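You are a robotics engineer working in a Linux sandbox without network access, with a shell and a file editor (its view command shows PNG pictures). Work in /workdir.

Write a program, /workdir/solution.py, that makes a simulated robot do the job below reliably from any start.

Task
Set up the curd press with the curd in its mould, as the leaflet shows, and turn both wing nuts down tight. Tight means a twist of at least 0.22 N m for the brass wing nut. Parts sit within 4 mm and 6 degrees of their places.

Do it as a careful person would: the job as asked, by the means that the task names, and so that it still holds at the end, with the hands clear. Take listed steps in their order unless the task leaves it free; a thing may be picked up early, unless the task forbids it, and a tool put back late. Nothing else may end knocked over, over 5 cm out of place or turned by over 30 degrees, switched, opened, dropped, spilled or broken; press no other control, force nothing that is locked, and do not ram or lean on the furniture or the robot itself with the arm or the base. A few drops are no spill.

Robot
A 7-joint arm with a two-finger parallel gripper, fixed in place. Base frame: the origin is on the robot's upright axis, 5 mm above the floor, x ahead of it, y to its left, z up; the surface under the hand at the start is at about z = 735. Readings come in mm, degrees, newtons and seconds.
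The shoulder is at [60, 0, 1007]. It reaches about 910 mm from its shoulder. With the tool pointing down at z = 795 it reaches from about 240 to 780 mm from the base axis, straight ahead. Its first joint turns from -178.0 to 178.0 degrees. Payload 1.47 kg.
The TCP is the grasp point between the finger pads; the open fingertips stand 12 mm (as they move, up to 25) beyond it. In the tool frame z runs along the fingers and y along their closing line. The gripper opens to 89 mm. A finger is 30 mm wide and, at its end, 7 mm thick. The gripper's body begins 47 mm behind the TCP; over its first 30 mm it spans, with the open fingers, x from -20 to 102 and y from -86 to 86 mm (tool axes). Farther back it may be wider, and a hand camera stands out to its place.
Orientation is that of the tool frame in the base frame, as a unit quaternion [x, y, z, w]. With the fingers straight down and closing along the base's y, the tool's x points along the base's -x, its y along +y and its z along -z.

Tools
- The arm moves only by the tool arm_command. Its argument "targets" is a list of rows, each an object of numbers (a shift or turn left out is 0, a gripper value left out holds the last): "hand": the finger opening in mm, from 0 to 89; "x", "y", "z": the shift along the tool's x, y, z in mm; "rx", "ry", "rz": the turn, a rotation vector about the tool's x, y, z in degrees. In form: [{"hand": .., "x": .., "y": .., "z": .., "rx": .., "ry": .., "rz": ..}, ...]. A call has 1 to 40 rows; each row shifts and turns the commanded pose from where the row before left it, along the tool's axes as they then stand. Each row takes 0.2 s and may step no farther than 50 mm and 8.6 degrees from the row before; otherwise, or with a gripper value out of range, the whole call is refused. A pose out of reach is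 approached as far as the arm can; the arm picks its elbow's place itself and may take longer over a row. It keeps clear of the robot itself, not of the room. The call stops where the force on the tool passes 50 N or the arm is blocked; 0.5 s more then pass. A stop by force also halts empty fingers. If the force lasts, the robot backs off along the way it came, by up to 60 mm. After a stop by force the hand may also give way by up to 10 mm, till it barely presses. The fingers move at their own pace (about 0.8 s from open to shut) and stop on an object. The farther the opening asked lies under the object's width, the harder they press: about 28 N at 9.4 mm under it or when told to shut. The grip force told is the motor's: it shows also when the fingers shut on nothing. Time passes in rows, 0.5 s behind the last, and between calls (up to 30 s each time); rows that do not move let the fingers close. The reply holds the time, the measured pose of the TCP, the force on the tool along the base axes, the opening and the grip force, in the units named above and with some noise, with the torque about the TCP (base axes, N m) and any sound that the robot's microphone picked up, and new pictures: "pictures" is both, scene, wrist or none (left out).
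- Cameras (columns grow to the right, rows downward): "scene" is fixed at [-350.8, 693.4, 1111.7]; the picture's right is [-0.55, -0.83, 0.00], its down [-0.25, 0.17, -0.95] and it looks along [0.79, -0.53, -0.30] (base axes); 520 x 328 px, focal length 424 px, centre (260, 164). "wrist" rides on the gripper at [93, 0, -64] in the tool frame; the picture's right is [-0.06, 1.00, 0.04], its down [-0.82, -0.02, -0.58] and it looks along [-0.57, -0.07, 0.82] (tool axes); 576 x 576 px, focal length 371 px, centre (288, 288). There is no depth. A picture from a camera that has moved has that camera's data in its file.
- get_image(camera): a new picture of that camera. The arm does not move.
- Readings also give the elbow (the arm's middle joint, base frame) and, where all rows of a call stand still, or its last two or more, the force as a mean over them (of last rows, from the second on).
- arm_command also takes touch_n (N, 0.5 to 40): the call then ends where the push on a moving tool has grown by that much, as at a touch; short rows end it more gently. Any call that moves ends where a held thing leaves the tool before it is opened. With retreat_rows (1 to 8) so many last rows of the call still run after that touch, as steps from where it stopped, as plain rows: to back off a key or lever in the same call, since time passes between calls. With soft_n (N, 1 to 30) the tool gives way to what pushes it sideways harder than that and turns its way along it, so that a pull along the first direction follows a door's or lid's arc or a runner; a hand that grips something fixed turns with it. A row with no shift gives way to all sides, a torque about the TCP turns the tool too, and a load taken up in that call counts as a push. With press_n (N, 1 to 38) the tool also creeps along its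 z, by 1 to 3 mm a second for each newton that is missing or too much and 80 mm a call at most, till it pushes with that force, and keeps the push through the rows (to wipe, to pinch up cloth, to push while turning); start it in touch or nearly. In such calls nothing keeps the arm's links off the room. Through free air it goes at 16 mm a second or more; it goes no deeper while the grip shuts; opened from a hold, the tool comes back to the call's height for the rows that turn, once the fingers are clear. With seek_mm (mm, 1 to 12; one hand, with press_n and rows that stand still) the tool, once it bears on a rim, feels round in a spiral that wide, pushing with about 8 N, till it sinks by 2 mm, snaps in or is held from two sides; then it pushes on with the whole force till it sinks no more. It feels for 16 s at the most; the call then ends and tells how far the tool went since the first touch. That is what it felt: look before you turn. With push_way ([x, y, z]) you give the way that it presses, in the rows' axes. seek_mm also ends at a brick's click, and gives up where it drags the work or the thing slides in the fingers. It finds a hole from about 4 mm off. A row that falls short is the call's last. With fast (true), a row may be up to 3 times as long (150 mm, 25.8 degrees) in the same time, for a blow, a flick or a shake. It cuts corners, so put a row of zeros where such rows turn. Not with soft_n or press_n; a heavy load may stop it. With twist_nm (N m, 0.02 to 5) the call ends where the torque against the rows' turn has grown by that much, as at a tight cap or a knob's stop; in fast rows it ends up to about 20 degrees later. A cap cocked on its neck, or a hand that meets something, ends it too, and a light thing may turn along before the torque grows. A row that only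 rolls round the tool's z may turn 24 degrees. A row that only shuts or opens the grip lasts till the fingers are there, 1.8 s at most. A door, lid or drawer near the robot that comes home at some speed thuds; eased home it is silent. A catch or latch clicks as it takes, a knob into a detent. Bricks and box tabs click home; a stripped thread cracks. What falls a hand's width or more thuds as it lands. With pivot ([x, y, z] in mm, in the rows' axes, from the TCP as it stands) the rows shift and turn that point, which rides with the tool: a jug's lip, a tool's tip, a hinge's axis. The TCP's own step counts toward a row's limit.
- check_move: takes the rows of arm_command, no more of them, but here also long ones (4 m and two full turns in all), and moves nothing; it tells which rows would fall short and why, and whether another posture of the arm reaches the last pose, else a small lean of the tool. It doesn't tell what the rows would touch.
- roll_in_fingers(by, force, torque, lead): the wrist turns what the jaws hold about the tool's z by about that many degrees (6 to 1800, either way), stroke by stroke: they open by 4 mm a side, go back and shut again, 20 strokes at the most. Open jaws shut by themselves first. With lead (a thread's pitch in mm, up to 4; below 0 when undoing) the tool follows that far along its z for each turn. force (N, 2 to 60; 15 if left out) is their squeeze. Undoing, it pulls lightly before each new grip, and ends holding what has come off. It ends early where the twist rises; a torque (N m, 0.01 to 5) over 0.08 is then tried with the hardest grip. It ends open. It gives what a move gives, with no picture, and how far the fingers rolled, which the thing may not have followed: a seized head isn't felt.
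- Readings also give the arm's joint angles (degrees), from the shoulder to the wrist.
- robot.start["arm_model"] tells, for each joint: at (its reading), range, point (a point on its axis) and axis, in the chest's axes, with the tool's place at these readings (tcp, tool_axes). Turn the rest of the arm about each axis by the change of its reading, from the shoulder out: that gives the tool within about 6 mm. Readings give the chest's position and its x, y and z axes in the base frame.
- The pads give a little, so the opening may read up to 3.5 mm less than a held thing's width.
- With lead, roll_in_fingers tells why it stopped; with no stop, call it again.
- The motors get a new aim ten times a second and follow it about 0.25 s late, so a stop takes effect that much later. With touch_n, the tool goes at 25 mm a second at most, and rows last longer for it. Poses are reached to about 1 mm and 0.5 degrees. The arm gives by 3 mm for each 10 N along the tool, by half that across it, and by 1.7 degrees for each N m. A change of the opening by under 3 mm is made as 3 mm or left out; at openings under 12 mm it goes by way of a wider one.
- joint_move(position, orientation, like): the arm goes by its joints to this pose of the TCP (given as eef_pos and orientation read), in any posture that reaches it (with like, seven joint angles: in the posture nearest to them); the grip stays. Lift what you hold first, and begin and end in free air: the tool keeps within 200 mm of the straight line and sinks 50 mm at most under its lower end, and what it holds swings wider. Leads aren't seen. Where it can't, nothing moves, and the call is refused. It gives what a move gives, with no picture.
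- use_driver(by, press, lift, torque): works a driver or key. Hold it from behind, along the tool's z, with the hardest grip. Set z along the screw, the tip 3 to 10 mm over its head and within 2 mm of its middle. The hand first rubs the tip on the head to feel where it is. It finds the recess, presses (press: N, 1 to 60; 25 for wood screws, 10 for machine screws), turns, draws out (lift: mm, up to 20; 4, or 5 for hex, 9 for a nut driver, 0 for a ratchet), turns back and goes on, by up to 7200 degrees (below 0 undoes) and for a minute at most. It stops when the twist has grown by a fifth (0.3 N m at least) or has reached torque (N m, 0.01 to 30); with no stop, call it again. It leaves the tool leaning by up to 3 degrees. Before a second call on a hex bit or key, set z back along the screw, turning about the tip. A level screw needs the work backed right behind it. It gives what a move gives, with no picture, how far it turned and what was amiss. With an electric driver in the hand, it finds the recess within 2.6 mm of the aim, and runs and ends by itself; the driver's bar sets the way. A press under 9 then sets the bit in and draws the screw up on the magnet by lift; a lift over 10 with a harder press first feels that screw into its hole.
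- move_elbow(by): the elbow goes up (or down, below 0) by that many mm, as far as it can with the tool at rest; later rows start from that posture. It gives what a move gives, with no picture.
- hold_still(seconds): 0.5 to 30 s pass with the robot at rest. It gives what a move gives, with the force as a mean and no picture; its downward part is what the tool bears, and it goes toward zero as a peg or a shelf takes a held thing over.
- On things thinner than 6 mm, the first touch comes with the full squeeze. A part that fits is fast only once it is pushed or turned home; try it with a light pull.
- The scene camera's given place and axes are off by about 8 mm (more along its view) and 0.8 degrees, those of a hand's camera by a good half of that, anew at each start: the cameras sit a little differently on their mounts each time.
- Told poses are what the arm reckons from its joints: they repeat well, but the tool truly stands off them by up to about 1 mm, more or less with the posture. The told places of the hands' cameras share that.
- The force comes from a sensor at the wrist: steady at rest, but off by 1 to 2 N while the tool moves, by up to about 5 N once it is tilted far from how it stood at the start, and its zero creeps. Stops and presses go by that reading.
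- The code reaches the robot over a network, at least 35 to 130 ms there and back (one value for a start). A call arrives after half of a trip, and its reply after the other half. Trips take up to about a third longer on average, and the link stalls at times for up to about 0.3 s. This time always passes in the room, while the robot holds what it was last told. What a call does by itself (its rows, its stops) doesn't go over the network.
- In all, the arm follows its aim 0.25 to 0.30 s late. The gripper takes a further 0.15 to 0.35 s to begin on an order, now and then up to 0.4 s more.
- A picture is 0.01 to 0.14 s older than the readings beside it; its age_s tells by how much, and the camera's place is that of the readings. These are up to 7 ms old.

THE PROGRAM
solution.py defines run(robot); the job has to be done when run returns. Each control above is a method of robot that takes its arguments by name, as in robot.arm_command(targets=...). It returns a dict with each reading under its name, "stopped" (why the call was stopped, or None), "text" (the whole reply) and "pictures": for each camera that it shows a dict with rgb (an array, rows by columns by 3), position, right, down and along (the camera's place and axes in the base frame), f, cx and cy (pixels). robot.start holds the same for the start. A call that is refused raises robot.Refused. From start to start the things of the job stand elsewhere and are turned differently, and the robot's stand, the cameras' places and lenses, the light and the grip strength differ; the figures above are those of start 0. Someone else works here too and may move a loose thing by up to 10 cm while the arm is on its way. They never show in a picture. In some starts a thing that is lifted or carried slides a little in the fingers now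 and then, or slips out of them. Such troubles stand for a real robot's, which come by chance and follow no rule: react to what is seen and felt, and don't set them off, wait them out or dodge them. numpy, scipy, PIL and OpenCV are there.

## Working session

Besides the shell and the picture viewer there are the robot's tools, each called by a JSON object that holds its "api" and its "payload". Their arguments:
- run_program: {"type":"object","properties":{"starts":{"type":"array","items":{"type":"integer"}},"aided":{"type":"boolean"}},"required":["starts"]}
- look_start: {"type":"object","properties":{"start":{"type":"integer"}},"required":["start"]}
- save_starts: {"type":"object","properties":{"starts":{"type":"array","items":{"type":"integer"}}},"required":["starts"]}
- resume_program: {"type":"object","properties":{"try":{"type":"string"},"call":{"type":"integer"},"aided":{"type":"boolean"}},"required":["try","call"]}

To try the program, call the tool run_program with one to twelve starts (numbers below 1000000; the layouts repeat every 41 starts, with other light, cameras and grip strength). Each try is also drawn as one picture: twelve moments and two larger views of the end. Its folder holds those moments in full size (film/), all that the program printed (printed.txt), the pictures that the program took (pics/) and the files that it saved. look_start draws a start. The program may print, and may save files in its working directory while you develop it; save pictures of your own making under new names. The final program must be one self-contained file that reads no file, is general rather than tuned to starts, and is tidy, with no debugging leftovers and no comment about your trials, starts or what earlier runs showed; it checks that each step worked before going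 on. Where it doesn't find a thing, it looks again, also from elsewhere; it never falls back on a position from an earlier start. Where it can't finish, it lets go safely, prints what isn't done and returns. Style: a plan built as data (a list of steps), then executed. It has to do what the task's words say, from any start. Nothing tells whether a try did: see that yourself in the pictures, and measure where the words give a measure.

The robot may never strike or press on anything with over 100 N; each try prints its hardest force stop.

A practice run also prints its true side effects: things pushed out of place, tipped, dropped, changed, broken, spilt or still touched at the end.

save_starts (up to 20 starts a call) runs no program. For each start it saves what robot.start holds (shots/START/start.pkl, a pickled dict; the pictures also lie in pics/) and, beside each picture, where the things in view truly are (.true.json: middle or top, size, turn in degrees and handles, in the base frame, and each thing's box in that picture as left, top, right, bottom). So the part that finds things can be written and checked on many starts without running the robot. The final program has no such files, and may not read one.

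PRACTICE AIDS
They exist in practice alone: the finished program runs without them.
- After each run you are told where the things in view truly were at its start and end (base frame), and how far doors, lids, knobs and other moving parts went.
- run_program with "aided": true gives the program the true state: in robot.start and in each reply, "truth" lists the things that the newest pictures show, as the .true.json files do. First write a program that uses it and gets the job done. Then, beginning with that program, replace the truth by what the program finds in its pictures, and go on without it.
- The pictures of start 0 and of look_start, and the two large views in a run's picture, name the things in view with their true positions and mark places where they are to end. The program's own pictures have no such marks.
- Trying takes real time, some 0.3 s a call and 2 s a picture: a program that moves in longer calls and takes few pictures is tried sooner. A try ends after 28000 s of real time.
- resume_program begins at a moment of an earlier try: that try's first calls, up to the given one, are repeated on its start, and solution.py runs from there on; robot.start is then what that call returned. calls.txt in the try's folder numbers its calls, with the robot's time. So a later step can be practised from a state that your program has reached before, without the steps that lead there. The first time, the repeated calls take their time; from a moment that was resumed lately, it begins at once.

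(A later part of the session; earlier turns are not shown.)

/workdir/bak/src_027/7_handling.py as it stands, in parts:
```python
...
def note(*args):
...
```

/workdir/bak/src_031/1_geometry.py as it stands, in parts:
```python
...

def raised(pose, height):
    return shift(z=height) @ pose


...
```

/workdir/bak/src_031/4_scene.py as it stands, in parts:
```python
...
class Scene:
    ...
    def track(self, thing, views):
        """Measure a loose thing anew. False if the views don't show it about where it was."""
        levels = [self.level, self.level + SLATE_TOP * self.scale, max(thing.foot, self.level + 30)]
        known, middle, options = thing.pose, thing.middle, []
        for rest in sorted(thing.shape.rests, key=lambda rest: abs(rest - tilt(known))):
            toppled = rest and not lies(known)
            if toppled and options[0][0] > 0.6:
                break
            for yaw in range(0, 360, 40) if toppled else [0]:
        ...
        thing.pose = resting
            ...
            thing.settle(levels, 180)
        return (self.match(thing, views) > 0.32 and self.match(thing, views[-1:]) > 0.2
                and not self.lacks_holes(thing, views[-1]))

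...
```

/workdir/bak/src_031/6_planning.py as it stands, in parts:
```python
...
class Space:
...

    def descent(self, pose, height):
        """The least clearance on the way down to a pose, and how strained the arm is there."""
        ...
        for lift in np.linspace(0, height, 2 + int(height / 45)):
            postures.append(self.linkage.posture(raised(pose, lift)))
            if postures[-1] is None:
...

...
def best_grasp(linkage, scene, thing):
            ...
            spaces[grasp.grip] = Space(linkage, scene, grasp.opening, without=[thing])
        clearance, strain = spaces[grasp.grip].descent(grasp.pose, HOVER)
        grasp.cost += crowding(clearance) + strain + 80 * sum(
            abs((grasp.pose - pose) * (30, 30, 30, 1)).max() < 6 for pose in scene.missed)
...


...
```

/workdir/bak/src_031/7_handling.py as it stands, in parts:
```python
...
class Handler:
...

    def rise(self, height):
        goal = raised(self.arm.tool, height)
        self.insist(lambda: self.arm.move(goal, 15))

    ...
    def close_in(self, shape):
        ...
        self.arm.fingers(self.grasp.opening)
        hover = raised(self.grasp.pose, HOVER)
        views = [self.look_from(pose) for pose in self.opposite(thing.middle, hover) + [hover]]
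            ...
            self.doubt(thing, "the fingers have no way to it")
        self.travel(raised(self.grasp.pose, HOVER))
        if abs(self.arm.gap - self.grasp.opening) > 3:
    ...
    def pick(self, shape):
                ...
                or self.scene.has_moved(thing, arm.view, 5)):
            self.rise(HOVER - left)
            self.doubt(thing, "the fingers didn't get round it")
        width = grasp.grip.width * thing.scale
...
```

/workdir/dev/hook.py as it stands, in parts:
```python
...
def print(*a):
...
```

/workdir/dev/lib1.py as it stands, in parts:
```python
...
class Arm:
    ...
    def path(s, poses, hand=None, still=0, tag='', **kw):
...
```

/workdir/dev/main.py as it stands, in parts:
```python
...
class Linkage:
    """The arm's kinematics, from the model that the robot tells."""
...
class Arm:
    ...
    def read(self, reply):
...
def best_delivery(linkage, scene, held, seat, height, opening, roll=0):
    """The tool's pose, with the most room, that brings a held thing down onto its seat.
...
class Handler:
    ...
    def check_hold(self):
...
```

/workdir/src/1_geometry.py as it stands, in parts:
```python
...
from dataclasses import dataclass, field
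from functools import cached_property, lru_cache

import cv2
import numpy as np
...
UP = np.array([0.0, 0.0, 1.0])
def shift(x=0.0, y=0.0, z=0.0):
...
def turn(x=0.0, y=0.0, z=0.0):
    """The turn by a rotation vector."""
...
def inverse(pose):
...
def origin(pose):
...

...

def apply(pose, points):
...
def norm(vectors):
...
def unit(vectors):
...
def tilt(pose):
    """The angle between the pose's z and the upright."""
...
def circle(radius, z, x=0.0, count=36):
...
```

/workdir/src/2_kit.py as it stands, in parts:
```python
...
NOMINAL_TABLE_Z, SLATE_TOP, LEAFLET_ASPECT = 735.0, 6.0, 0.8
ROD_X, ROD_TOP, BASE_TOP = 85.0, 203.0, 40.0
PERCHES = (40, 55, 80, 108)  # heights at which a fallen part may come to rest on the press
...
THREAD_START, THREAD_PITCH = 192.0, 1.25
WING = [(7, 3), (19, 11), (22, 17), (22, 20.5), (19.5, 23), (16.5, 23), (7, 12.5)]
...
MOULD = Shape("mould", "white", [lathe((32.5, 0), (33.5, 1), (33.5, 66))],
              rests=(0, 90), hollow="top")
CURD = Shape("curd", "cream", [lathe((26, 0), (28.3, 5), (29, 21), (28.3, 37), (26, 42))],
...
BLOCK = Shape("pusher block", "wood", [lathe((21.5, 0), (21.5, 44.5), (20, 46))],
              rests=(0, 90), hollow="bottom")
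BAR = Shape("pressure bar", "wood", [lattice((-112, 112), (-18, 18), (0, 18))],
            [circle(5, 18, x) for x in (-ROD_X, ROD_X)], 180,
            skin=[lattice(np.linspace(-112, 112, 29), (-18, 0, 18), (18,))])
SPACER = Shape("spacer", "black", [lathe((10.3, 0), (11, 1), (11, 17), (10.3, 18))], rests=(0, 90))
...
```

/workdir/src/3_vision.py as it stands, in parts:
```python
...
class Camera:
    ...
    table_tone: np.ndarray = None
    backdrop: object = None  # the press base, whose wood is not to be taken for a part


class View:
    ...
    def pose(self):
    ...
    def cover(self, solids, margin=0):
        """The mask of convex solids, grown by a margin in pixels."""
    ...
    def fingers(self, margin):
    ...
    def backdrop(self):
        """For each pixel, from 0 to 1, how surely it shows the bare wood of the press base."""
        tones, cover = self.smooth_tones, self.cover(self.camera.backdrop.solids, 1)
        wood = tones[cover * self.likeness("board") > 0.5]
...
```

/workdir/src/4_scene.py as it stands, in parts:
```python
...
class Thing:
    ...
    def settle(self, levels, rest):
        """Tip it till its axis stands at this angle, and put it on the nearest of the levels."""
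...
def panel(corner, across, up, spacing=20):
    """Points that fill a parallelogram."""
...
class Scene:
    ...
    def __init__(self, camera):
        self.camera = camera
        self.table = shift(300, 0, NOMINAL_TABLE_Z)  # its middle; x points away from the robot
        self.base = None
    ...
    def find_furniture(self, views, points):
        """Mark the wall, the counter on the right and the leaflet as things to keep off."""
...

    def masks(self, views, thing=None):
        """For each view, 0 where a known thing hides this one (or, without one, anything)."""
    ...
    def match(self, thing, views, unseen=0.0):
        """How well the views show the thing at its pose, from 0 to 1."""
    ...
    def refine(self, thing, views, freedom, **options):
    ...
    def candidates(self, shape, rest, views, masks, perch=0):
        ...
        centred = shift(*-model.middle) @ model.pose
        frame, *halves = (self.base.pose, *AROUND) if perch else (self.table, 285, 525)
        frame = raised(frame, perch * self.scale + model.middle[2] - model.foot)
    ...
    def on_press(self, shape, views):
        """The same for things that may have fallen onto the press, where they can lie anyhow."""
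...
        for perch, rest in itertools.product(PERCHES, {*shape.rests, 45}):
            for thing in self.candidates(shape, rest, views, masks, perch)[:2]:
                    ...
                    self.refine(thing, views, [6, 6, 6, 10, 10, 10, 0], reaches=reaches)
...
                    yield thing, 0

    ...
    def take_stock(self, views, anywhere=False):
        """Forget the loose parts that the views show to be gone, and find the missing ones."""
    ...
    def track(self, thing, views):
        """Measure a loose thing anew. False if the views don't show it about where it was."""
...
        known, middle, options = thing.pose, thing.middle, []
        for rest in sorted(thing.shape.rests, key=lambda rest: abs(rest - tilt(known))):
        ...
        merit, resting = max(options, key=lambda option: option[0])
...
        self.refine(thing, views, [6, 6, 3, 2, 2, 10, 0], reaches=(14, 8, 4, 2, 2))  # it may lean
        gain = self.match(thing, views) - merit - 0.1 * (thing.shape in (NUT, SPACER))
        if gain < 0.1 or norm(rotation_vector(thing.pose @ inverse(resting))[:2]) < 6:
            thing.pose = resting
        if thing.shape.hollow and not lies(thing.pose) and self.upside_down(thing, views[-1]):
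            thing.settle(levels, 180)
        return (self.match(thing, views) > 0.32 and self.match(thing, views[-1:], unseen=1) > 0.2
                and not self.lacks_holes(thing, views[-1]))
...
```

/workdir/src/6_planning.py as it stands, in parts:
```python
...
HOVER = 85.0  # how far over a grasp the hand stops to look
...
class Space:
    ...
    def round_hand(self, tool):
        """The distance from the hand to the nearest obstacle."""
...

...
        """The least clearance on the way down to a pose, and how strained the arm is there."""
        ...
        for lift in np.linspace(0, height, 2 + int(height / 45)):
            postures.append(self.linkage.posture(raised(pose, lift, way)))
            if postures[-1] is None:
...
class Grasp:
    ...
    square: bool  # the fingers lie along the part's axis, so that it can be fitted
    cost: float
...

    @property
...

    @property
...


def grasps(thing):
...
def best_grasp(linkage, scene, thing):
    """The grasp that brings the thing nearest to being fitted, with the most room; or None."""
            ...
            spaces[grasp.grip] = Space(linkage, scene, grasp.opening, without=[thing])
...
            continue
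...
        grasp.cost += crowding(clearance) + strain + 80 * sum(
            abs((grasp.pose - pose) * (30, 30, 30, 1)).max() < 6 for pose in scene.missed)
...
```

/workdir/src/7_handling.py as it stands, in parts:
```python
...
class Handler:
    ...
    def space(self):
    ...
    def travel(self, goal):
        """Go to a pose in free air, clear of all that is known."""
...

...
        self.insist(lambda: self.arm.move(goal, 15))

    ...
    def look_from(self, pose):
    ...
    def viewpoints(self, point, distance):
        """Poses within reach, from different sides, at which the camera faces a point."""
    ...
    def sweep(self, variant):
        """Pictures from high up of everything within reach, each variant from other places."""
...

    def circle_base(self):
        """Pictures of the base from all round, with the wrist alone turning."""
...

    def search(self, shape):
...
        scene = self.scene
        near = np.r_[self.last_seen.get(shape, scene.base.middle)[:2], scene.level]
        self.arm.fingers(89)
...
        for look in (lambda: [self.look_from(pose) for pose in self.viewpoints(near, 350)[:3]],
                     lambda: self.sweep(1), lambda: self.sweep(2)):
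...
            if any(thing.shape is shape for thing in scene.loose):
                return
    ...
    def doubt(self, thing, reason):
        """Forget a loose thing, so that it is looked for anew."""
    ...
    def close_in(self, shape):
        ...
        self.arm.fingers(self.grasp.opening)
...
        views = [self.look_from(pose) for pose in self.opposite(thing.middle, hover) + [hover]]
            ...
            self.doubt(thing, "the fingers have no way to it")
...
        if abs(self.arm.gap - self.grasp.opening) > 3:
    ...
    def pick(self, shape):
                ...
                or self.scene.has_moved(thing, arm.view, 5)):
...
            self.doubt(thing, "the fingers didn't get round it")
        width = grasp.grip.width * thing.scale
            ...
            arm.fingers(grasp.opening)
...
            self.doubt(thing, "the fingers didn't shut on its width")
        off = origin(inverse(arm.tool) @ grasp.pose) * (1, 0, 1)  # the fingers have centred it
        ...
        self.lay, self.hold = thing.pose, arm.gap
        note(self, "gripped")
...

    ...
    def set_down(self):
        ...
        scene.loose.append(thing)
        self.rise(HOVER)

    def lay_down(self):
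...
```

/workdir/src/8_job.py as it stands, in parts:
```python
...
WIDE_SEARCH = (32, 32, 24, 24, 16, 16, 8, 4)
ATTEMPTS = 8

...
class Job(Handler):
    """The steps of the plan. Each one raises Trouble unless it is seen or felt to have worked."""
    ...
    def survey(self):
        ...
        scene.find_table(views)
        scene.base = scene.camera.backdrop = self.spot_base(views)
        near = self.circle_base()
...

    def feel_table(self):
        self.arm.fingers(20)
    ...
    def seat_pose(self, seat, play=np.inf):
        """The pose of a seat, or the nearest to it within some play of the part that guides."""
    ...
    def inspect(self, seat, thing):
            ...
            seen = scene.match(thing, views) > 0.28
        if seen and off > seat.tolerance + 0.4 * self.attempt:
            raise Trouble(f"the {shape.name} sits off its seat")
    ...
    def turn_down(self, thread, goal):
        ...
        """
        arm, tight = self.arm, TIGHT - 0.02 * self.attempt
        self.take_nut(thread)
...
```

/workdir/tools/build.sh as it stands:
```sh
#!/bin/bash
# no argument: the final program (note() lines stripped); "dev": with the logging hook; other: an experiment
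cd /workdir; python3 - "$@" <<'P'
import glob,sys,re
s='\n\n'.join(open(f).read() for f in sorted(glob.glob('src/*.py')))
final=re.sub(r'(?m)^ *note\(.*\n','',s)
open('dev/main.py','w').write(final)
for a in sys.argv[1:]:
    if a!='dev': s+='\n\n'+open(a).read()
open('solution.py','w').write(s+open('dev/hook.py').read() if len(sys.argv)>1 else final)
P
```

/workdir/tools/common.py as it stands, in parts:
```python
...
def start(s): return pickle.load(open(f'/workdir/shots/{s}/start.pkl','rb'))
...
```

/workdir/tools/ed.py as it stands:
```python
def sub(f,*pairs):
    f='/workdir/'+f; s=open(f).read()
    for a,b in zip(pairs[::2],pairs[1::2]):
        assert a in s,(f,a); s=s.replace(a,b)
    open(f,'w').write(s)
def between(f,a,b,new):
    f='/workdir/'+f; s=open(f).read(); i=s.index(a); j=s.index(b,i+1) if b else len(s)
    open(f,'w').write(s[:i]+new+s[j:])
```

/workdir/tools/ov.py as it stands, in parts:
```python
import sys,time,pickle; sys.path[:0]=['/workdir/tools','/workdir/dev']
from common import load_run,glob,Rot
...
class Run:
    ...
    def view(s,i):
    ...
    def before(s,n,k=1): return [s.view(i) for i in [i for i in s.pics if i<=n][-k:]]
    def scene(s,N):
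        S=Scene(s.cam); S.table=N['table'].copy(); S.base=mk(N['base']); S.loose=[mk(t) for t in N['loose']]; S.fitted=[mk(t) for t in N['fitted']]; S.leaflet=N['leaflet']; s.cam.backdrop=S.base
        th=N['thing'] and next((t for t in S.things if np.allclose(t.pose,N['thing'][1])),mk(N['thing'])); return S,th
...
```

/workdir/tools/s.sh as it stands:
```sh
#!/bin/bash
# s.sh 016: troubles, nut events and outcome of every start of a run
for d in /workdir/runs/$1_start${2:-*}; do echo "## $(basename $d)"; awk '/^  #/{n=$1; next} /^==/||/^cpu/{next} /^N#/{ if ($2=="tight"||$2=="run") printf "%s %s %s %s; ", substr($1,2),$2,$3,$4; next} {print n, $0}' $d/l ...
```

View /workdir/pics/a.png

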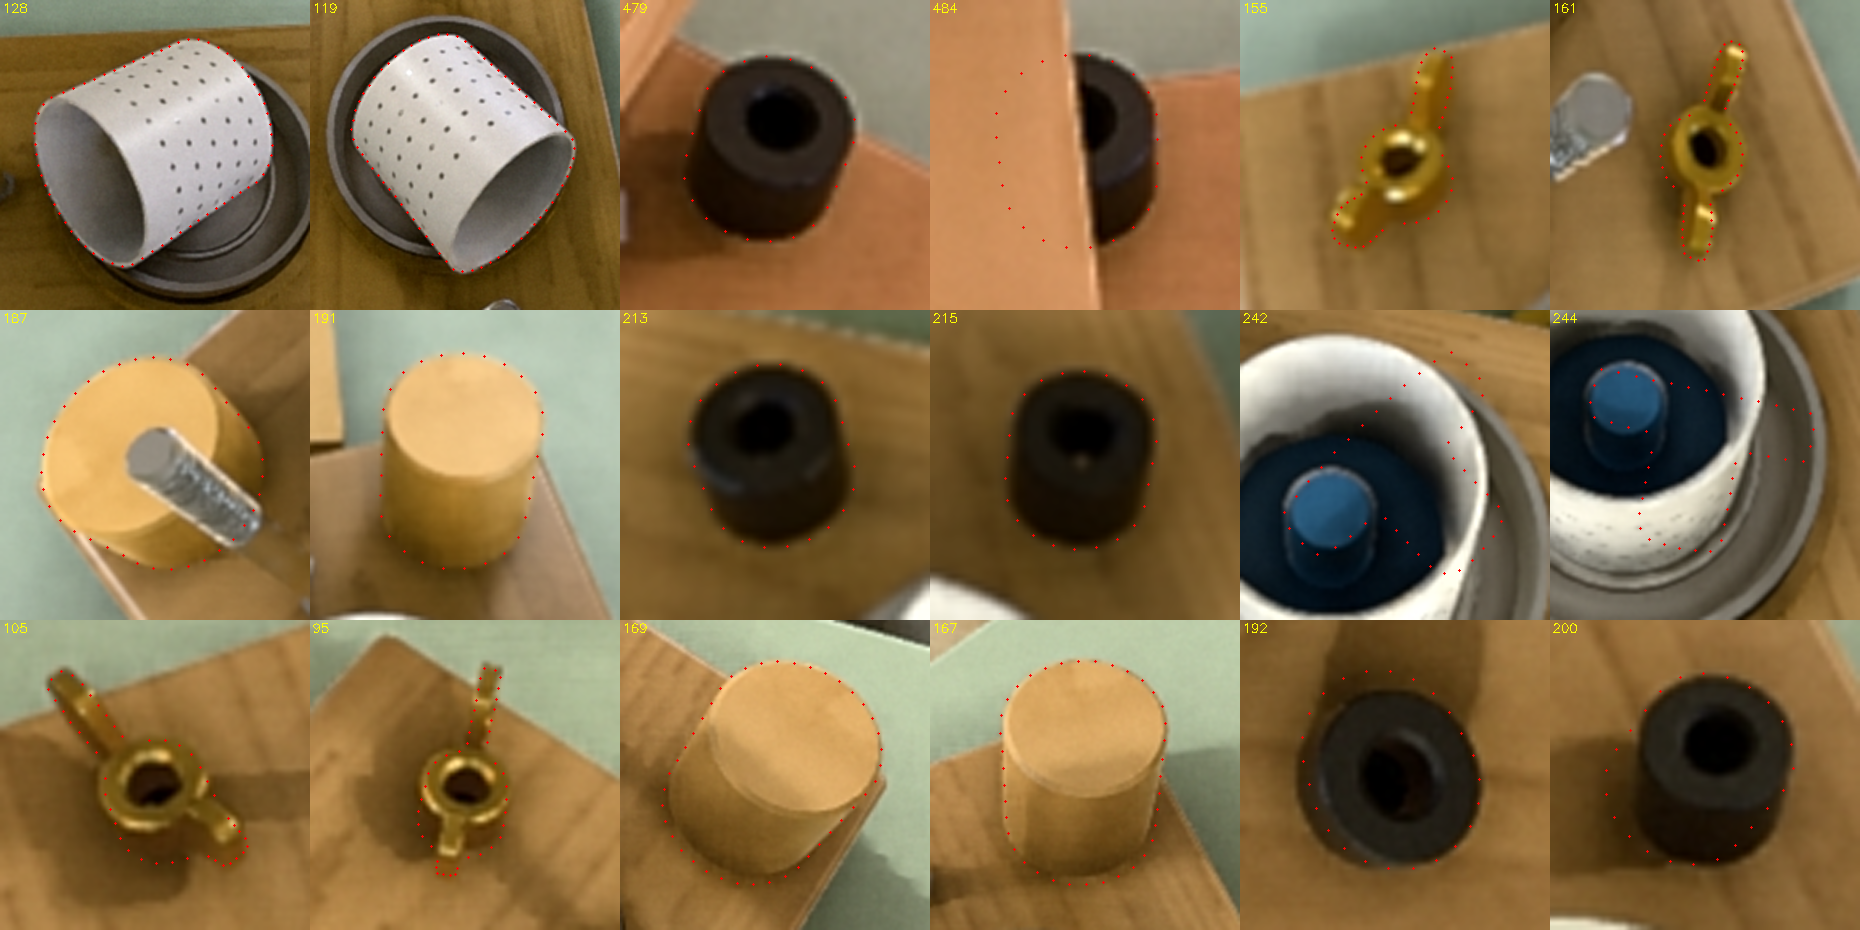

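```bash
cd /workdir && grep -c "def on_press" src/4_scene.py; grep -c "grasp.hover" src/7_handling.py; cat > /tmp/e10.py <<'EOF'
import sys; sys.path.insert(0,'/workdir/tools')
from ed import *
sub('src/4_scene.py','''        alike = [solid for thing in self.fitted if thing.shape in (shape, BLOCK, BAR)
                 for solid in thing.solids]
        masks = [view.clear * (1 - view.cover(alike, 3)) for view in views]
''','''        decoys = self.loose + [thing for thing in self.fitted if thing.shape in (shape, BLOCK, BAR)]
        solids = [solid for thing in decoys for solid in thing.solids]
        masks = [view.clear * (1 - view.cover(solids, 3)) for view in views]
''','''                if all(norm(thing.middle - other.middle) > 12 for other in self.fitted):
''','''                over_base = (abs(apply(inverse(self.base.pose), thing.middle))[:2] < AROUND).all()
                if over_base and all(norm(thing.middle - other.middle) > 12 for other in decoys):
''','(self.base.pose, 160, 120) if perch','(self.base.pose, *AROUND) if perch',
'''        thing.pose = resting
        self.refine(thing, views, [6, 6, 3, 2, 2, 10, 0]''','''        leaned = min(abs(rest - tilt(known)) for rest in (*thing.shape.rests, 180)) > 6
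        thing.pose = known if leaned else resting
        self.refine(thing, views, [6, 6, 3, 2, 2, 10, 0]''','self.match(thing, views[-1:]) > 0.2','self.match(thing, views[-1:], unseen=1) > 0.2',
'''        levels = [self.level, self.level + SLATE_TOP * self.scale, max(thing.foot, self.level + 30)]
''','''        levels = self.level + np.array([0, SLATE_TOP, BASE_TOP]) * self.scale
        levels = [thing.foot] if thing.foot > levels[-1] + 2.5 else levels
''')
sub('src/2_kit.py','THREAD_START, THREAD_PITCH','AROUND = (160, 120)  # and how far from its middle\nTHREAD_START, THREAD_PITCH')
sub('src/1_geometry.py','''def raised(pose, height):
    return shift(z=height) @ pose''','''def raised(pose, height, way=UP):
    return shift(*height * way) @ pose''')
sub('src/6_planning.py','def descent(self, pose, height):','def descent(self, pose, height, way=UP):','raised(pose, lift)','raised(pose, lift, way)',
'''    cost: float

''','''    cost: float
    slanting: bool = False  # the hand comes along its fingers, under something, not from above

    @property
    def way(self):
        return -self.pose[:3, 2] if self.slanting else UP

    @property
    def hover(self):
        return raised(self.pose, HOVER, self.way)

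''','''        clearance, strain = spaces[grasp.grip].descent(grasp.pose, HOVER)
''','''        space = spaces[grasp.grip]
        if space.round_hand(grasp.pose) < 2:
            continue
        clearance, strain = space.descent(grasp.pose, HOVER)
        if -np.inf < clearance < 4 and tilt(grasp.pose) < 165:
            grasp.slanting = True
            clearance, strain = space.descent(grasp.pose, HOVER, grasp.way)
''')
sub('src/7_handling.py','hover = raised(self.grasp.pose, HOVER)','hover = self.grasp.hover','self.travel(raised(self.grasp.pose, HOVER))','self.travel(self.grasp.hover)',
'''    def rise(self, height):
        goal = raised(self.arm.tool, height)
''','''    def rise(self, height, way=UP):
        goal = raised(self.arm.tool, height, way)
''','''            self.rise(HOVER - left)
''','''            self.rise(HOVER - left, grasp.way)
''','''            self.rise(HOVER)
            self.doubt(''','''            self.rise(HOVER, grasp.way)
            self.doubt(''','''        note(self, "gripped")
        self.rise(HOVER)''','''        note(self, "gripped")
        self.rise(HOVER, grasp.way)''')
s=open('/workdir/src/8_job.py').read(); i=s.index('    def circle_base'); j=s.index('    def feel_table'); cb=s[i:j]; open('/workdir/src/8_job.py','w').write(s[:i]+s[j:])
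between('src/7_handling.py','    def search(self','            if any(thing.shape is shape for thing in scene.loose)',cb+'''    def search(self, shape):
        """Look for a missing part: on the press and near where it was, then ever farther afield."""
        scene = self.scene
        near = np.r_[self.last_seen.get(shape, scene.base.middle)[:2], scene.level]
        self.arm.fingers(89)
        over_press = self.circle_base()
        for look in (lambda: [self.look_from(pose) for pose in self.viewpoints(near, 350)[:3]],
                     lambda: self.sweep(1), lambda: self.sweep(2)):
            scene.take_stock(over_press + look(), anywhere=True)
''')
EOF
python3 /tmp/e10.py; tools/build.sh dev; cat > tools/t11.py <<'EOF'
# t11.py: graspability of parts lying on the base top
import sys; sys.path.insert(0,'/workdir/tools')
from ov import *
for name in sys.argv[2:]:
    R=Run(name); L=Linkage(R.calls[0][2])
    for sh,rest in eval(sys.argv[1]):
        rng=np.random.default_rng(1)
        N=[N for N in R.notes if N['text']=='tracked' and N['thing'][0]==sh.name][0]; o=[]; t0=time.time()
        while len(o)<8:
            S,th=R.scene(N); S.find_furniture([],np.zeros((0,3)))
            for c in S.leaflet: S.furniture=np.vstack([S.furniture,panel(c[0],c[2]-c[0],c[1]-c[0],15)])
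            p=rng.uniform((-120,-80),(120,80)); th.pose=turn(z=rng.uniform(0,360))@turn(x=rest); th.pose=shift(*apply(S.base.pose,np.r_[p,0]*S.scale)-th.middle)@th.pose; th.settle([S.level+40*S.scale],rest)
            q=apply(inverse(S.base.pose),th.points)[:,:2]/S.scale
            if norm(q).min()<53 or norm(abs(q)-(85,0)).min()<6 or norm(abs(p)-(85,0))<12: continue
            g=best_grasp(L,S,th); o.append(f"({abs(p[0]):.0f},{abs(p[1]):.0f})"+('---' if g is None else f"{g.cost:.0f}{'s'*g.slanting}/{180-tilt(g.pose):.0f}"))
        print(name[-3:],sh.name[-4:],rest,*o,'%.0fs'%(time.time()-t0),flush=True)
EOF
(python3 tools/t11.py '[(SPACER,0),(SPACER,90),(NUT,90),(BLOCK,90),(FOLLOWER,127)]' 031_start123 031_start126 > /tmp/a.txt & python3 tools/t11.py '[(SPACER,0),(SPACER,90),(NUT,90),(BLOCK,90),(FOLLOWER,127)]' 031_start130 028_start107; wait; cat /tmp/a.txt)
```

```text
1
0
130 acer 0 (3,72)180/0 (108,30)188/20 (113,41)170/20 (71,38)226s/35 (111,36)170/20 (54,54)191s/20 (66,18)--- (110,5)221s/30 47s
130 acer 90 (3,72)--- (108,30)353s/25 (113,41)251s/60 (71,38)358s/20 (111,36)278/25 (54,54)255s/60 (66,18)--- (110,5)360s/40 9s
130  nut 90 (108,30)541s/25 (79,15)--- (113,41)215/60 (71,38)378s/51 (111,36)274/20 (54,54)227/60 (105,23)337/45 (84,51)211/60 6s
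130 lock 90 (108,30)279/20 (79,15)--- (113,41)213/60 (111,36)236/15 (110,5)303/25 (105,23)287/15 (84,51)219/5 (69,49)297/0 8s
130 ower 127 (108,30)--- (113,41)248/12 (111,36)244/22 (110,5)254/28 (84,51)248/12 (69,49)--- (74,67)300/27 (87,60)223/17 4s
107 acer 0 (3,72)159/0 (108,30)173/30 (113,41)156/20 (71,38)199s/30 (111,36)172/25 (54,54)166s/20 (66,18)--- (110,5)461s/35 45s
107 acer 90 (3,72)303/5 (108,30)317/35 (79,15)--- (113,41)215/60 (71,38)334s/50 (111,36)297s/20 (54,54)236s/60 (66,18)--- 8s
107  nut 90 (3,72)539/61 (108,30)322/35 (79,15)--- (113,41)225s/60 (71,38)334s/41 (111,36)272/20 (54,54)205/60 (66,18)--- 6s
107 lock 90 (108,30)265/20 (113,41)178/60 (111,36)221/10 (54,54)186/60 (84,51)188/60 (69,49)--- (74,67)244/0 (87,60)210/0 3s
107 ower 127 (108,30)--- (113,41)273/12 (111,36)231/22 (110,5)242/28 (84,51)244/7 (69,49)309/33 (74,67)278/18 (87,60)219/12 3s
123 acer 0 (3,72)167/0 (108,30)175/25 (113,41)163s/25 (71,38)201s/45 (111,36)175/20 (54,54)179/45 (66,18)--- (110,5)174s/45 49s
123 acer 90 (3,72)313/10 (108,30)275/25 (79,15)--- (113,41)290s/25 (71,38)--- (111,36)232s/60 (54,54)--- (66,18)--- 7s
123  nut 90 (108,30)276/55 (113,41)298/45 (71,38)--- (111,36)232s/60 (54,54)339/51 (110,5)295s/45 (105,23)324s/30 (84,51)327/20 5s
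123 lock 90 (108,30)232/15 (79,15)263/35 (113,41)244/10 (111,36)217/60 (54,54)279/25 (84,51)261/10 (69,49)321/50 (74,67)271/20 8s
123 ower 127 (113,41)224/13 (71,38)234/13 (111,36)302/42 (110,5)237/28 (84,51)--- (69,49)--- (74,67)259/33 (87,60)275/2 3s
126 acer 0 (3,72)166/0 (108,30)156/25 (113,41)158s/25 (71,38)210/20 (111,36)177s/45 (54,54)155s/20 (66,18)--- (110,5)171s/45 42s
126 acer 90 (3,72)327s/25 (108,30)277/30 (79,15)--- (113,41)295s/25 (71,38)346s/20 (111,36)239s/60 (54,54)338s/25 (66,18)--- 7s
126  nut 90 (108,30)209/60 (113,41)295s/25 (71,38)--- (111,36)271s/60 (54,54)338s/25 (110,5)309s/40 (105,23)227/60 (84,51)328/20 6s
126 lock 90 (108,30)175/60 (79,15)261/40 (113,41)247/15 (111,36)183/60 (54,54)264/5 (84,51)249/5 (69,49)320/60 (74,67)258/10 6s
126 ower 127 (113,41)215/3 (71,38)240/8 (111,36)302/37 (110,5)248/23 (84,51)--- (69,49)--- (74,67)238/3 (87,60)290/3 2s
```

```bash
cd /workdir && cat > /tmp/e11.py <<'EOF'
import sys; sys.path.insert(0,'/workdir/tools')
from ed import *
sub('src/2_kit.py','''              rests=(0, 90), hollow="top")''','''              rests=(0, 90), skin=[circle(33.5, z) for z in (24, 38, 52)], hollow="top")''',
'(-18, 0, 18), (18,))])','(-18, 0, 18), (0, 18))])')
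sub('src/8_job.py','ATTEMPTS = 8','ATTEMPTS = 12','TIGHT - 0.02 * self.attempt','TIGHT - 0.012 * self.attempt','seat.tolerance + 0.4 * self.attempt','seat.tolerance + min(0.4 * self.attempt, 2)')
EOF
python3 /tmp/e11.py; cat > dev/drop.py <<'EOF'
_fetch, _deliver = Job.fetch, Job.deliver
def _del(self, seat):
    self.seat = seat
    return _deliver(self, seat)
def _f(self, shape):
    _fetch(self, shape)
    if not hasattr(self, 'rng'):
        self.rng = np.random.default_rng(int(self.arm.robot.start['pictures']['wrist']['rgb'].astype(np.int64).sum())); self.tried = set()
    seat, S = self.seat, self.scene
    if seat in self.tried: return
    self.tried.add(seat)
    if self.rng.uniform() > 0.45: return
    height = (ROD_TOP - seat.height) * S.scale + 25
    pose = raised(best_delivery(self.linkage, S, self.held, self.seat_pose(seat, seat.play), height, self.arm.gap + 10), height + self.rng.uniform(0, 30))
    off = self.rng.uniform(3, 110)
    pose = shift(*off * unit((origin(self.arm.tool) - origin(pose)) * (1, 1, 0))) @ pose
    self.travel(pose); self.arm.fingers(self.arm.gap + 8); print("DROP", shape.name, round(off)); self.check_hold()
Job.fetch, Job.deliver = _f, _del
EOF
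tools/build.sh dev; (python3 tools/t8.py '' '027*' '024_start2*' 2>&1 | cut -c1-200 > /tmp/a.txt & timeout 560 python3 tools/t6.py '027_start3[14579]' '024_start2[489]' 2>&1 | cut -c1-250; wait; cat /tmp/a.txt)
```

```text
024_start24 11 nut e1 m0.86 t90; nut e0 m0.97 t90 | 
024_start28 11 nut e1 m0.95 t90; nut e2 m0.90 t90 | #292 nut e1.8 m0.70 t90
024_start29 11 nut e1 m0.93 t90; nut e1 m0.79 t90 | 
027_start31 11 nut e1 m0.93 t90; nut e2 m0.88 t90 | #235 block e1.0 m0.46 t0; #347 nut e2.0 m0.63 t90; #486 nut e1.7 m0.60 t90; #502 nut e1.7 m0.61 t90; #537 nut e1.2 m0.63 t121; #553 nut e0.9 m0.65 t121; #573 nut e0.7 m0.61 t121; #626 nut e2.2 m0.63
027_start34 11 nut e2 m0.91 t90; nut e1 m0.75 t90 | #251 bar e1.7 m0.93 t0; #268 bar e1.9 m0.91 t0; #388 nut e2.5 m0.69 t90
027_start35 11 nut e2 m0.99 t90; nut e0 m0.95 t90 | 
027_start37 11 nut e1 m0.92 t90; nut e1 m0.91 t90 | 
027_start39 11 nut e1 m0.90 t90; nut e1 m0.84 t90 | 
024_start24 dish#41 e0 m0.32 p0.91;  bar#164 e0 m0.40 p0.79
024_start26 curd#98 e1 m0.28 p0.90
024_start28 curd#102 e1 m0.30 p0.96;  bar#222 e1 m0.31 p0.82
024_start29 curd#101 e1 m0.17 p0.88; curd#118 e1 m0.37 p0.90; acer#236 e83 m0.01 p0.01 MOVED
027_start31 dish#44 e1 m0.27 p0.99; curd#104 e1 m0.30 p0.96; curd#139 e1 m0.20 p0.94;  nut#335 e1 m0.36 p0.95;  nut#489 e2 m0.26 p1.02;  nut#540 e1 m0.35 p0.85;  nut#560 e1 m0.35 p0.83;  nut#580 e1 m0
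027_start34 
027_start35 dish#44 e1 m0.29 p0.54
027_start36 curd#104 e1 m0.34 p0.98; curd#123 enan m0.27 p0.97; ower#155 enan m0.55 p0.93; acer#273 enan m0.73 p1.01;  nut#332 enan m0.51 p1.02;  nut#352 enan m0.35 p0.98;  nut#374 enan m0.74 p1.04;  
027_start37 lock#152 e63 m0.04 p0.09 MOVED;  nut#398 e1 m0.00 p1.06
027_start38  nut#250 e1 m0.40 p0.99;  nut#346 e0 m0.33 p0.98;  nut#362 e2 m0.35 p0.97
027_start39 curd#103 e54 m0.00 p0.08;  nut#290 e1 m0.37 p0.98
027_start40 
```

```bash
cd /workdir && cat > tools/t12.py <<'EOF'
# t12.py: inspect's match, then and now
import sys,os,collections; sys.path.insert(0,'/workdir/tools')
from ov import *
o=collections.defaultdict(list)
for d in sorted(sum([glob.glob('/workdir/runs/'+a) for a in sys.argv[1:]],[])):
    R=Run(os.path.basename(d))
    for N in R.notes:
        if N['text'].startswith('fitted'):
            S,th=R.scene(N); vs=R.before(N['n'],2); p=origin(th.pose); S.refine(th,vs,[3,3,1,0,0,10*bool(th.shape.period),0])
            o[th.shape.name].append((float(N['text'].split()[4]),S.match(th,vs),norm(p-origin(th.pose)),float(N['text'].split()[2])))
for k,v in o.items(): v=np.array(v); print(k,len(v),'old',np.sort(v[:,0])[:3].round(2).tolist(),'new',np.sort(v[:,1])[:3].round(2).tolist(),'mean',v[:,:2].mean(0).round(2).tolist(),'shift',v[:,2].max().round(1),'off',v[:,3].max())
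EOF
python3 tools/t12.py '027*' '028*' '031*'; tools/build.sh dev/drop.py
```

```text
drip dish 24 old [0.8, 0.82, 0.83] new [0.81, 0.83, 0.86] mean [0.89, 0.91] shift 0.1 off 2.2
mould 24 old [0.0, 0.54, 0.56] new [0.0, 0.54, 0.56] mean [0.63, 0.63] shift 0.7 off 2.9
curd 23 old [0.18, 0.19, 0.19] new [0.21, 0.21, 0.22] mean [0.27, 0.28] shift 3.7 off 3.7
follower 23 old [0.54, 0.57, 0.6] new [0.54, 0.57, 0.6] mean [0.65, 0.65] shift 0.2 off 1.8
pusher block 24 old [0.53, 0.54, 0.55] new [0.36, 0.37, 0.44] mean [0.6, 0.52] shift 0.6 off 3.8
pressure bar 23 old [0.38, 0.41, 0.41] new [0.47, 0.48, 0.5] mean [0.49, 0.61] shift 0.5 off 1.5
spacer 45 old [0.63, 0.64, 0.66] new [0.7, 0.73, 0.76] mean [0.82, 0.82] shift 1.4 off 2.4
```

```bash
cd /workdir && cat > /tmp/e12.py <<'EOF'
import sys; sys.path.insert(0,'/workdir/tools')
from ed import *
sub('src/3_vision.py','''    backdrop: object = None  # the press base, whose wood is not to be taken for a part
''','''    backdrop: Callable = None  # gives the mask of what, in a view, may be mistaken for a part
''','self.cover(self.camera.backdrop.solids, 1)','self.camera.backdrop(self)')
sub('src/1_geometry.py','from functools import cached_property, lru_cache\n','from functools import cached_property, lru_cache\nfrom typing import Callable\n')
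sub('src/8_job.py','scene.base = scene.camera.backdrop = ','scene.base = ')
sub('src/4_scene.py','''        self.camera = camera
''','''        self.camera, camera.backdrop = camera, self.bare_base
''','''    def masks(self, views''','''    def bare_base(self, view):
        """The mask of the press base, less what has been fitted on it."""
        fitted = [solid for thing in self.fitted for solid in thing.solids]
        return view.cover(self.base.solids, 1) * (1 - view.cover(fitted))

    def masks(self, views''')
sub('tools/ov.py',"; s.cam.backdrop=S.base","")
EOF
python3 /tmp/e12.py; tools/build.sh dev/drop.py; python3 tools/t12.py '027*' '028*' '031*' | tail -3 & python3 tools/t10.py 031_start125:486:9:SPACER 032_start0:163:6:NUT 032_start0:193:6:BLOCK 032_start7:105:6:NUT 032_start7:173:6:BLOCK 032_start7:200:6:SPACER; wait
```

```text
031_start125:486:9:SPACER 6s 0.96 [-115   19   52] t1|0.96 [-115   19   52] t3|0.96 [-115   19   52] t1 err [nan nan nan] other 0.42 [ 10 -41  62] t38 table 0.47
032_start0:163:6:NUT 5s 0.67 [91 47 50] t3|0.66 [92 47 50] t5|0.65 [92 46 49] t6 err [ 0.   0.8 -2.3] other 0.47 [-111   72   36] t73 table 0.72
032_start0:193:6:BLOCK 3s 0.62 [-95  52  63] t0|0.62 [-95  52  63] t0|0.62 [-95  52  63] t0 err [-0.3 -0.4 -0.5] other 0.29 [-131 -107  108] t46 table 0.10
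032_start7:105:6:NUT 5s 0.55 [96 44 51] t4|0.42 [93 49 48] t71|0.42 [93 49 48] t73 err [ 0.6  0.5 -1.3] other 0.30 [ -2 -18  92] t87 table 0.52
032_start7:173:6:BLOCK 3s 0.57 [-89  53  63] t6|0.57 [-89  53  63] t6|0.57 [-89  53  63] t6 err [ 1.1  1.3 -1.5] other 0.36 [-78  48  88] t52 table 0.06
032_start7:200:6:SPACER 4s 0.80 [ 68 -52  50] t18|0.79 [ 69 -51  50] t22|0.79 [ 69 -51  50] t22 err [ 0.   1.6 -1.3] other 0.51 [93 47 45] t96 table 0.34
pusher block 24 old [0.53, 0.54, 0.55] new [0.71, 0.73, 0.75] mean [0.6, 0.81] shift 0.5 off 3.8
pressure bar 23 old [0.38, 0.41, 0.41] new [0.54, 0.56, 0.58] mean [0.49, 0.68] shift 0.5 off 1.5
spacer 45 old [0.63, 0.64, 0.66] new [0.82, 0.85, 0.85] mean [0.82, 0.87] shift 1.5 off 2.4
```

{"api": "run_program", "payload": {"starts": [0,7,9,11,13,15], "aided": true}}

```text
start 0: the program ran to its end; ended at 1253 s after 622 calls; force stops 0; side effects: none; picture: runs/033_start0/film.png
truly, at the start (base frame, mm): curd press base middle [465.0, 148.0, 836.0], turned -56.0 degrees; steel drip dish middle [274.0, 255.0, 746.0], turned -45.0 degrees; white mould middle [264.0, 520.0, 774.0], turned -77.0 degrees; round curd middle [199.0, 385.0, 756.0], turned 13.0 degrees; blue follower disc middle [147.0, 494.0, 754.0], turned -144.0 degrees; wooden pusher block middle [388.0, 22.0, 758.0], turned -149.0 degrees; pressure bar middle [580.0, -82.0, 744.0], turned 114.0 degrees; black spacer middle [613.0, -316.0, 744.0], turned 164.0 degrees; black spacer middle [539.0, -115.0, 744.0], turned 30.0 degrees; brass wing nut middle [715.0, -78.0, 743.0], turned 116.0 degrees; brass wing nut middle [562.0, -192.0, 743.0], turned -107.0 degrees; small slate board middle [304.0, 520.0, 738.0], turned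 -11.0 degrees; leaflet middle [663.0, 240.0, 862.0], turned -59.0 degrees
truly, at the end (base frame, mm): curd press base middle [465.0, 148.0, 836.0], turned -56.0 degrees; steel drip dish middle [481.0, 142.0, 791.0], turned -6.0 degrees; white mould middle [264.0, 520.0, 774.0], turned -77.0 degrees; round curd middle [199.0, 385.0, 756.0], turned 13.0 degrees; blue follower disc middle [147.0, 494.0, 754.0], turned -144.0 degrees; wooden pusher block middle [388.0, 22.0, 758.0], turned -149.0 degrees; pressure bar middle [580.0, -82.0, 744.0], turned 114.0 degrees; black spacer middle [613.0, -316.0, 744.0], turned 164.0 degrees; black spacer middle [539.0, -115.0, 744.0], turned 30.0 degrees; brass wing nut middle [562.0, -192.0, 743.0], turned -107.0 degrees; small slate board middle [304.0, 520.0, 738.0], turned -11.0 degrees; leaflet middle [663.0, 240.0, 862.0], turned -59.0 degrees
truly, parts that move: pod machine lid turns from 0 (shut) to 95 (open) degrees: -0 at the start, -0 to -0 on the way, -0 at the end

start 7: the program ran to its end; ended at 1854 s after 918 calls; force stops 0; side effects: press pusher on the floor; picture: runs/033_start7/film.png
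truly, at the start (base frame, mm): curd press base middle [543.0, 254.0, 839.0], turned 21.0 degrees; steel drip dish middle [394.0, 423.0, 750.0], turned 60.0 degrees; white mould middle [207.0, 503.0, 771.0], turned 102.0 degrees; round curd middle [279.0, 588.0, 760.0], turned -49.0 degrees; blue follower disc middle [133.0, 636.0, 758.0], turned -131.0 degrees; wooden pusher block middle [649.0, -42.0, 762.0], turned 39.0 degrees; pressure bar middle [800.0, 135.0, 748.0], turned 1.0 degrees; black spacer middle [600.0, 130.0, 748.0], turned 54.0 degrees; black spacer middle [695.0, 64.0, 748.0], turned 42.0 degrees; brass wing nut middle [793.0, -50.0, 747.0], turned 44.0 degrees; brass wing nut middle [646.0, 85.0, 747.0], turned -134.0 degrees; small slate board middle [279.0, 691.0, 742.0], turned -65.0 degrees
truly, at the end (base frame, mm):

start 9: the program ran to its end; ended at 1702 s after 889 calls; force stops 0; side effects: press follower on the floor; picture: runs/033_start9/film.png
truly, at the start (base frame, mm): curd press base middle [375.0, 351.0, 835.0], turned -45.0 degrees; steel drip dish middle [147.0, 438.0, 749.0], turned -37.0 degrees; white mould middle [7.0, 545.0, 770.0], turned -25.0 degrees; round curd middle [250.0, 541.0, 759.0], turned 113.0 degrees; blue follower disc middle [486.0, 146.0, 757.0], turned 41.0 degrees; wooden pusher block middle [-46.0, 615.0, 760.0], turned 25.0 degrees; pressure bar middle [718.0, 177.0, 747.0], turned 158.0 degrees; black spacer middle [633.0, 90.0, 747.0], turned -131.0 degrees; black spacer middle [544.0, 107.0, 747.0], turned 69.0 degrees; brass wing nut middle [609.0, 344.0, 747.0], turned 66.0 degrees; brass wing nut middle [506.0, 246.0, 747.0], turned 159.0 degrees
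truly, at the end (base frame, mm): curd press base middle [375.0, 351.0, 835.0], turned -45.0 degrees; steel drip dish middle [376.0, 350.0, 787.0], turned 37.0 degrees; white mould middle [377.0, 350.0, 812.0], turned -29.0 degrees; round curd middle [378.0, 350.0, 804.0], turned 107.0 degrees; blue follower disc middle [357.0, 80.0, 17.0], turned 3.0 degrees; wooden pusher block middle [-46.0, 615.0, 760.0], turned 25.0 degrees; pressure bar middle [718.0, 177.0, 747.0], turned 158.0 degrees; black spacer middle [633.0, 90.0, 747.0], turned -131.0 degrees; black spacer middle [544.0, 107.0, 747.0], turned 69.0 degrees; brass wing nut middle [609.0, 344.0, 747.0], turned 66.0 degrees; brass wing nut middle [506.0, 246.0, 747.0], turned 159.0 degrees

start 11: the program ran to its end; ended at 940 s after 441 calls; force stops 0; side effects: press follower was dropped, not set down; picture: runs/033_start11/film.png
truly, at the start (base frame, mm): curd press base middle [387.0, 401.0, 846.0], turned -149.0 degrees; steel drip dish middle [160.0, 629.0, 756.0], turned 106.0 degrees; white mould middle [359.0, 607.0, 778.0], turned 66.0 degrees; round curd middle [284.0, 696.0, 771.0], turned 177.0 degrees; blue follower disc middle [523.0, 26.0, 764.0], turned -11.0 degrees; wooden pusher block middle [387.0, 777.0, 768.0], turned 175.0 degrees; pressure bar middle [547.0, 134.0, 754.0], turned -61.0 degrees; black spacer middle [569.0, 342.0, 754.0], turned 56.0 degrees; black spacer middle [656.0, 195.0, 754.0], turned -87.0 degrees; brass wing nut middle [398.0, 212.0, 753.0], turned -93.0 degrees; brass wing nut middle [720.0, 100.0, 753.0], turned -32.0 degrees; leaflet middle [653.0, 516.0, 867.0], turned -57.0 degrees
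truly, at the end (base frame, mm): curd press base middle [387.0, 401.0, 846.0], turned -149.0 degrees; steel drip dish middle [386.0, 399.0, 796.0], turned 157.0 degrees; white mould middle [387.0, 399.0, 822.0], turned 92.0 degrees; round curd middle [388.0, 398.0, 814.0], turned 176.0 degrees; blue follower disc middle [395.0, 382.0, 874.0], turned 22.0 degrees; wooden pusher block middle [387.0, 777.0, 768.0], turned 175.0 degrees; pressure bar middle [547.0, 134.0, 754.0], turned -61.0 degrees; black spacer middle [569.0, 342.0, 754.0], turned 56.0 degrees; black spacer middle [656.0, 195.0, 754.0], turned -87.0 degrees; brass wing nut middle [398.0, 212.0, 753.0], turned -93.0 degrees; brass wing nut middle [720.0, 100.0, 753.0], turned -32.0 degrees; leaflet middle [653.0, 516.0, 867.0], turned -57.0 degrees; small slate board middle [298.0, 704.0, 747.0], turned -72.0 degrees

start 13: the program ran to its end; ended at 1039 s after 522 calls; force stops 0; side effects: press follower was dropped, not set down; picture: runs/033_start13/film.png
truly, at the start (base frame, mm): curd press base middle [462.0, 325.0, 848.0], turned 139.0 degrees; steel drip dish middle [166.0, 398.0, 754.0], turned -141.0 degrees; white mould middle [268.0, 482.0, 776.0], turned 28.0 degrees; round curd middle [62.0, 468.0, 764.0], turned 80.0 degrees; blue follower disc middle [189.0, 655.0, 768.0], turned -49.0 degrees; wooden pusher block middle [486.0, 120.0, 766.0], turned -164.0 degrees; pressure bar middle [710.0, 155.0, 751.0], turned 109.0 degrees; black spacer middle [604.0, 202.0, 751.0], turned -47.0 degrees; black spacer middle [653.0, 42.0, 751.0], turned 62.0 degrees; brass wing nut middle [598.0, 75.0, 751.0], turned -111.0 degrees; brass wing nut middle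 [357.0, 221.0, 751.0], turned -107.0 degrees
truly, at the end (base frame, mm): curd press base middle [462.0, 325.0, 848.0], turned 139.0 degrees; steel drip dish middle [463.0, 323.0, 795.0], turned 4.0 degrees; white mould middle [462.0, 324.0, 822.0], turned -52.0 degrees; round curd middle [461.0, 323.0, 814.0], turned -14.0 degrees; blue follower disc middle [488.0, 471.0, 762.0], turned 26.0 degrees; wooden pusher block middle [486.0, 120.0, 766.0], turned -164.0 degrees; pressure bar middle [710.0, 155.0, 751.0], turned 109.0 degrees; black spacer middle [604.0, 202.0, 751.0], turned -47.0 degrees; black spacer middle [653.0, 42.0, 751.0], turned 62.0 degrees; brass wing nut middle [598.0, 75.0, 751.0], turned -111.0 degrees; brass wing nut middle [357.0, 221.0, 751.0], turned -107.0 degrees; leaflet middle [576.0, 543.0, 871.0], turned -41.0 degrees

start 15: the program ran to its end; ended at 1127 s after 572 calls; force stops 0; side effects: none; picture: runs/033_start15/film.png
truly, at the start (base frame, mm): curd press base middle [415.0, 351.0, 849.0], turned -50.0 degrees; steel drip dish middle [338.0, 554.0, 756.0], turned 160.0 degrees; white mould middle [184.0, 469.0, 779.0], turned 162.0 degrees; round curd middle [257.0, 679.0, 772.0], turned -64.0 degrees; blue follower disc middle [594.0, 173.0, 764.0], turned -18.0 degrees; wooden pusher block middle [98.0, 587.0, 768.0], turned 54.0 degrees; pressure bar middle [788.0, 277.0, 754.0], turned -36.0 degrees; black spacer middle [743.0, 9.0, 754.0], turned 77.0 degrees; black spacer middle [690.0, 117.0, 754.0], turned 99.0 degrees; brass wing nut middle [605.0, 398.0, 753.0], turned 92.0 degrees; brass wing nut middle [618.0, 77.0, 753.0], turned -93.0 degrees
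truly, at the end (base frame, mm): curd press base middle [415.0, 351.0, 849.0], turned -50.0 degrees; steel drip dish middle [436.0, 484.0, 783.0], turned 65.0 degrees; white mould middle [184.0, 469.0, 779.0], turned 162.0 degrees; round curd middle [257.0, 679.0, 772.0], turned -64.0 degrees; blue follower disc middle [594.0, 173.0, 764.0], turned -18.0 degrees; wooden pusher block middle [98.0, 587.0, 768.0], turned 54.0 degrees; pressure bar middle [788.0, 277.0, 754.0], turned -36.0 degrees; black spacer middle [743.0, 9.0, 754.0], turned 77.0 degrees; black spacer middle [690.0, 117.0, 754.0], turned 99.0 degrees; brass wing nut middle [605.0, 398.0, 753.0], turned 92.0 degrees; brass wing nut middle [618.0, 77.0, 753.0], turned -93.0 degrees; small slate board middle [245.0, 672.0, 748.0], turned -16.0 degrees
```

```bash
cd /workdir && tools/build.sh dev; tools/s.sh 033 | sed -E 's/#[0-9]+ (run|tight) [0-9]+ -?[0-9.]+; //g; s/^(#[0-9]+) [a-z ]+: /\1 /' | cut -c1-110
```

```text
## 033_start0
#51 DROP drip dish 46
#55 drip dish slipped out of fingers
#97 drip dish wasn't taken: it isn't where it was
#139 drip dish wasn't taken: it isn't where it was
#186 drip dish wasn't taken: fingers didn't get round it
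#232 drip dish wasn't taken: fingers didn't get round it
#278 drip dish wasn't taken: fingers didn't shut on its width
#332 drip dish wasn't taken: it isn't where it was
#373 drip dish wasn't taken: it isn't where it was
#427 drip dish wasn't taken: it isn't where it was
#488 drip dish wasn't taken: fingers didn't shut on its width
#549 drip dish is nowhere to be seen
#619 drip dish wasn't taken: it isn't where it was
#622 Not done: drip dish in ring; stand mould in dish; curd in mould; lay follower on curd; set pusher block o
## 033_start11
#114 curd wasn't taken: fingers didn't get round it
#186 DROP follower 19
#190 follower slipped out of fingers
#209 follower isn't seen on its seat
#249 list index out of range
#270 list index out of range
#292 list index out of range
#314 list index out of range
#335 list index out of range
#356 list index out of range
#376 list index out of range
#396 list index out of range
#417 list index out of range
#438 list index out of range
#441 Not done: lay follower on curd; set pusher block over knob; slide bar over rods; first spacer; second spa
## 033_start13
#140 DROP follower 87
#144 follower slipped out of fingers
#177 follower wasn't taken: fingers have no way to it
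#210 follower wasn't taken: fingers have no way to it
#244 follower wasn't taken: fingers have no way to it
#277 follower wasn't taken: fingers have no way to it
#311 follower wasn't taken: fingers have no way to it
#344 follower wasn't taken: fingers have no way to it
#378 follower wasn't taken: fingers have no way to it
#411 follower wasn't taken: fingers have no way to it
#445 follower wasn't taken: fingers have no way to it
#478 follower wasn't taken: fingers have no way to it
#519 follower wasn't taken: it isn't where it was
#522 Not done: lay follower on curd; set pusher block over knob; slide bar over rods; first spacer; second spa
## 033_start15
#52 DROP drip dish 93
#56 drip dish slipped out of fingers
#97 drip dish wasn't taken: fingers didn't get round it
#130 drip dish wasn't taken: fingers have no way to it
#170 drip dish wasn't taken: it isn't where it was
#205 drip dish wasn't taken: fingers have no way to it
#245 drip dish wasn't taken: it isn't where it was
#308 drip dish is nowhere to be seen
#348 drip dish wasn't taken: fingers have no way to it
#401 drip dish wasn't taken: it isn't where it was
#462 drip dish is nowhere to be seen
#506 drip dish wasn't taken: fingers didn't get round it
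#569 drip dish is nowhere to be seen
#572 Not done: drip dish in ring; stand mould in dish; curd in mould; lay follower on curd; set pusher block o
## 033_start7
#65 mould slipped out of fingers
#138 DROP curd 100
#142 curd slipped out of fingers
#276 pusher block slipped out of fingers
#323 pusher block wasn't taken: fingers have no way to it
#385 pusher block is nowhere to be seen
#433 pusher block wasn't taken: fingers have no way to it
#481 pusher block wasn't taken: fingers have no way to it
#543 pusher block is nowhere to be seen
#605 pusher block is nowhere to be seen
#667 pusher block is nowhere to be seen
#729 pusher block is nowhere to be seen
#791 pusher block is nowhere to be seen
#853 pusher block is nowhere to be seen
#915 pusher block is nowhere to be seen
#918 Not done: set pusher block over knob; slide bar over rods; first spacer; second spacer; first nut; run fi
## 033_start9
#47 DROP drip dish 109
#51 drip dish slipped out of fingers
#201 DROP follower 97
#205 follower slipped out of fingers
#266 follower is nowhere to be seen
#328 follower is nowhere to be seen
#390 follower is nowhere to be seen
#452 follower is nowhere to be seen
#514 follower is nowhere to be seen
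#576 follower is nowhere to be seen
#638 follower is nowhere to be seen
#700 follower is nowhere to be seen
#762 follower is nowhere to be seen
#824 follower is nowhere to be seen
#886 follower is nowhere to be seen
#889 Not done: lay follower on curd; set pusher block over knob; slide bar over rods; first spacer; second spa
```

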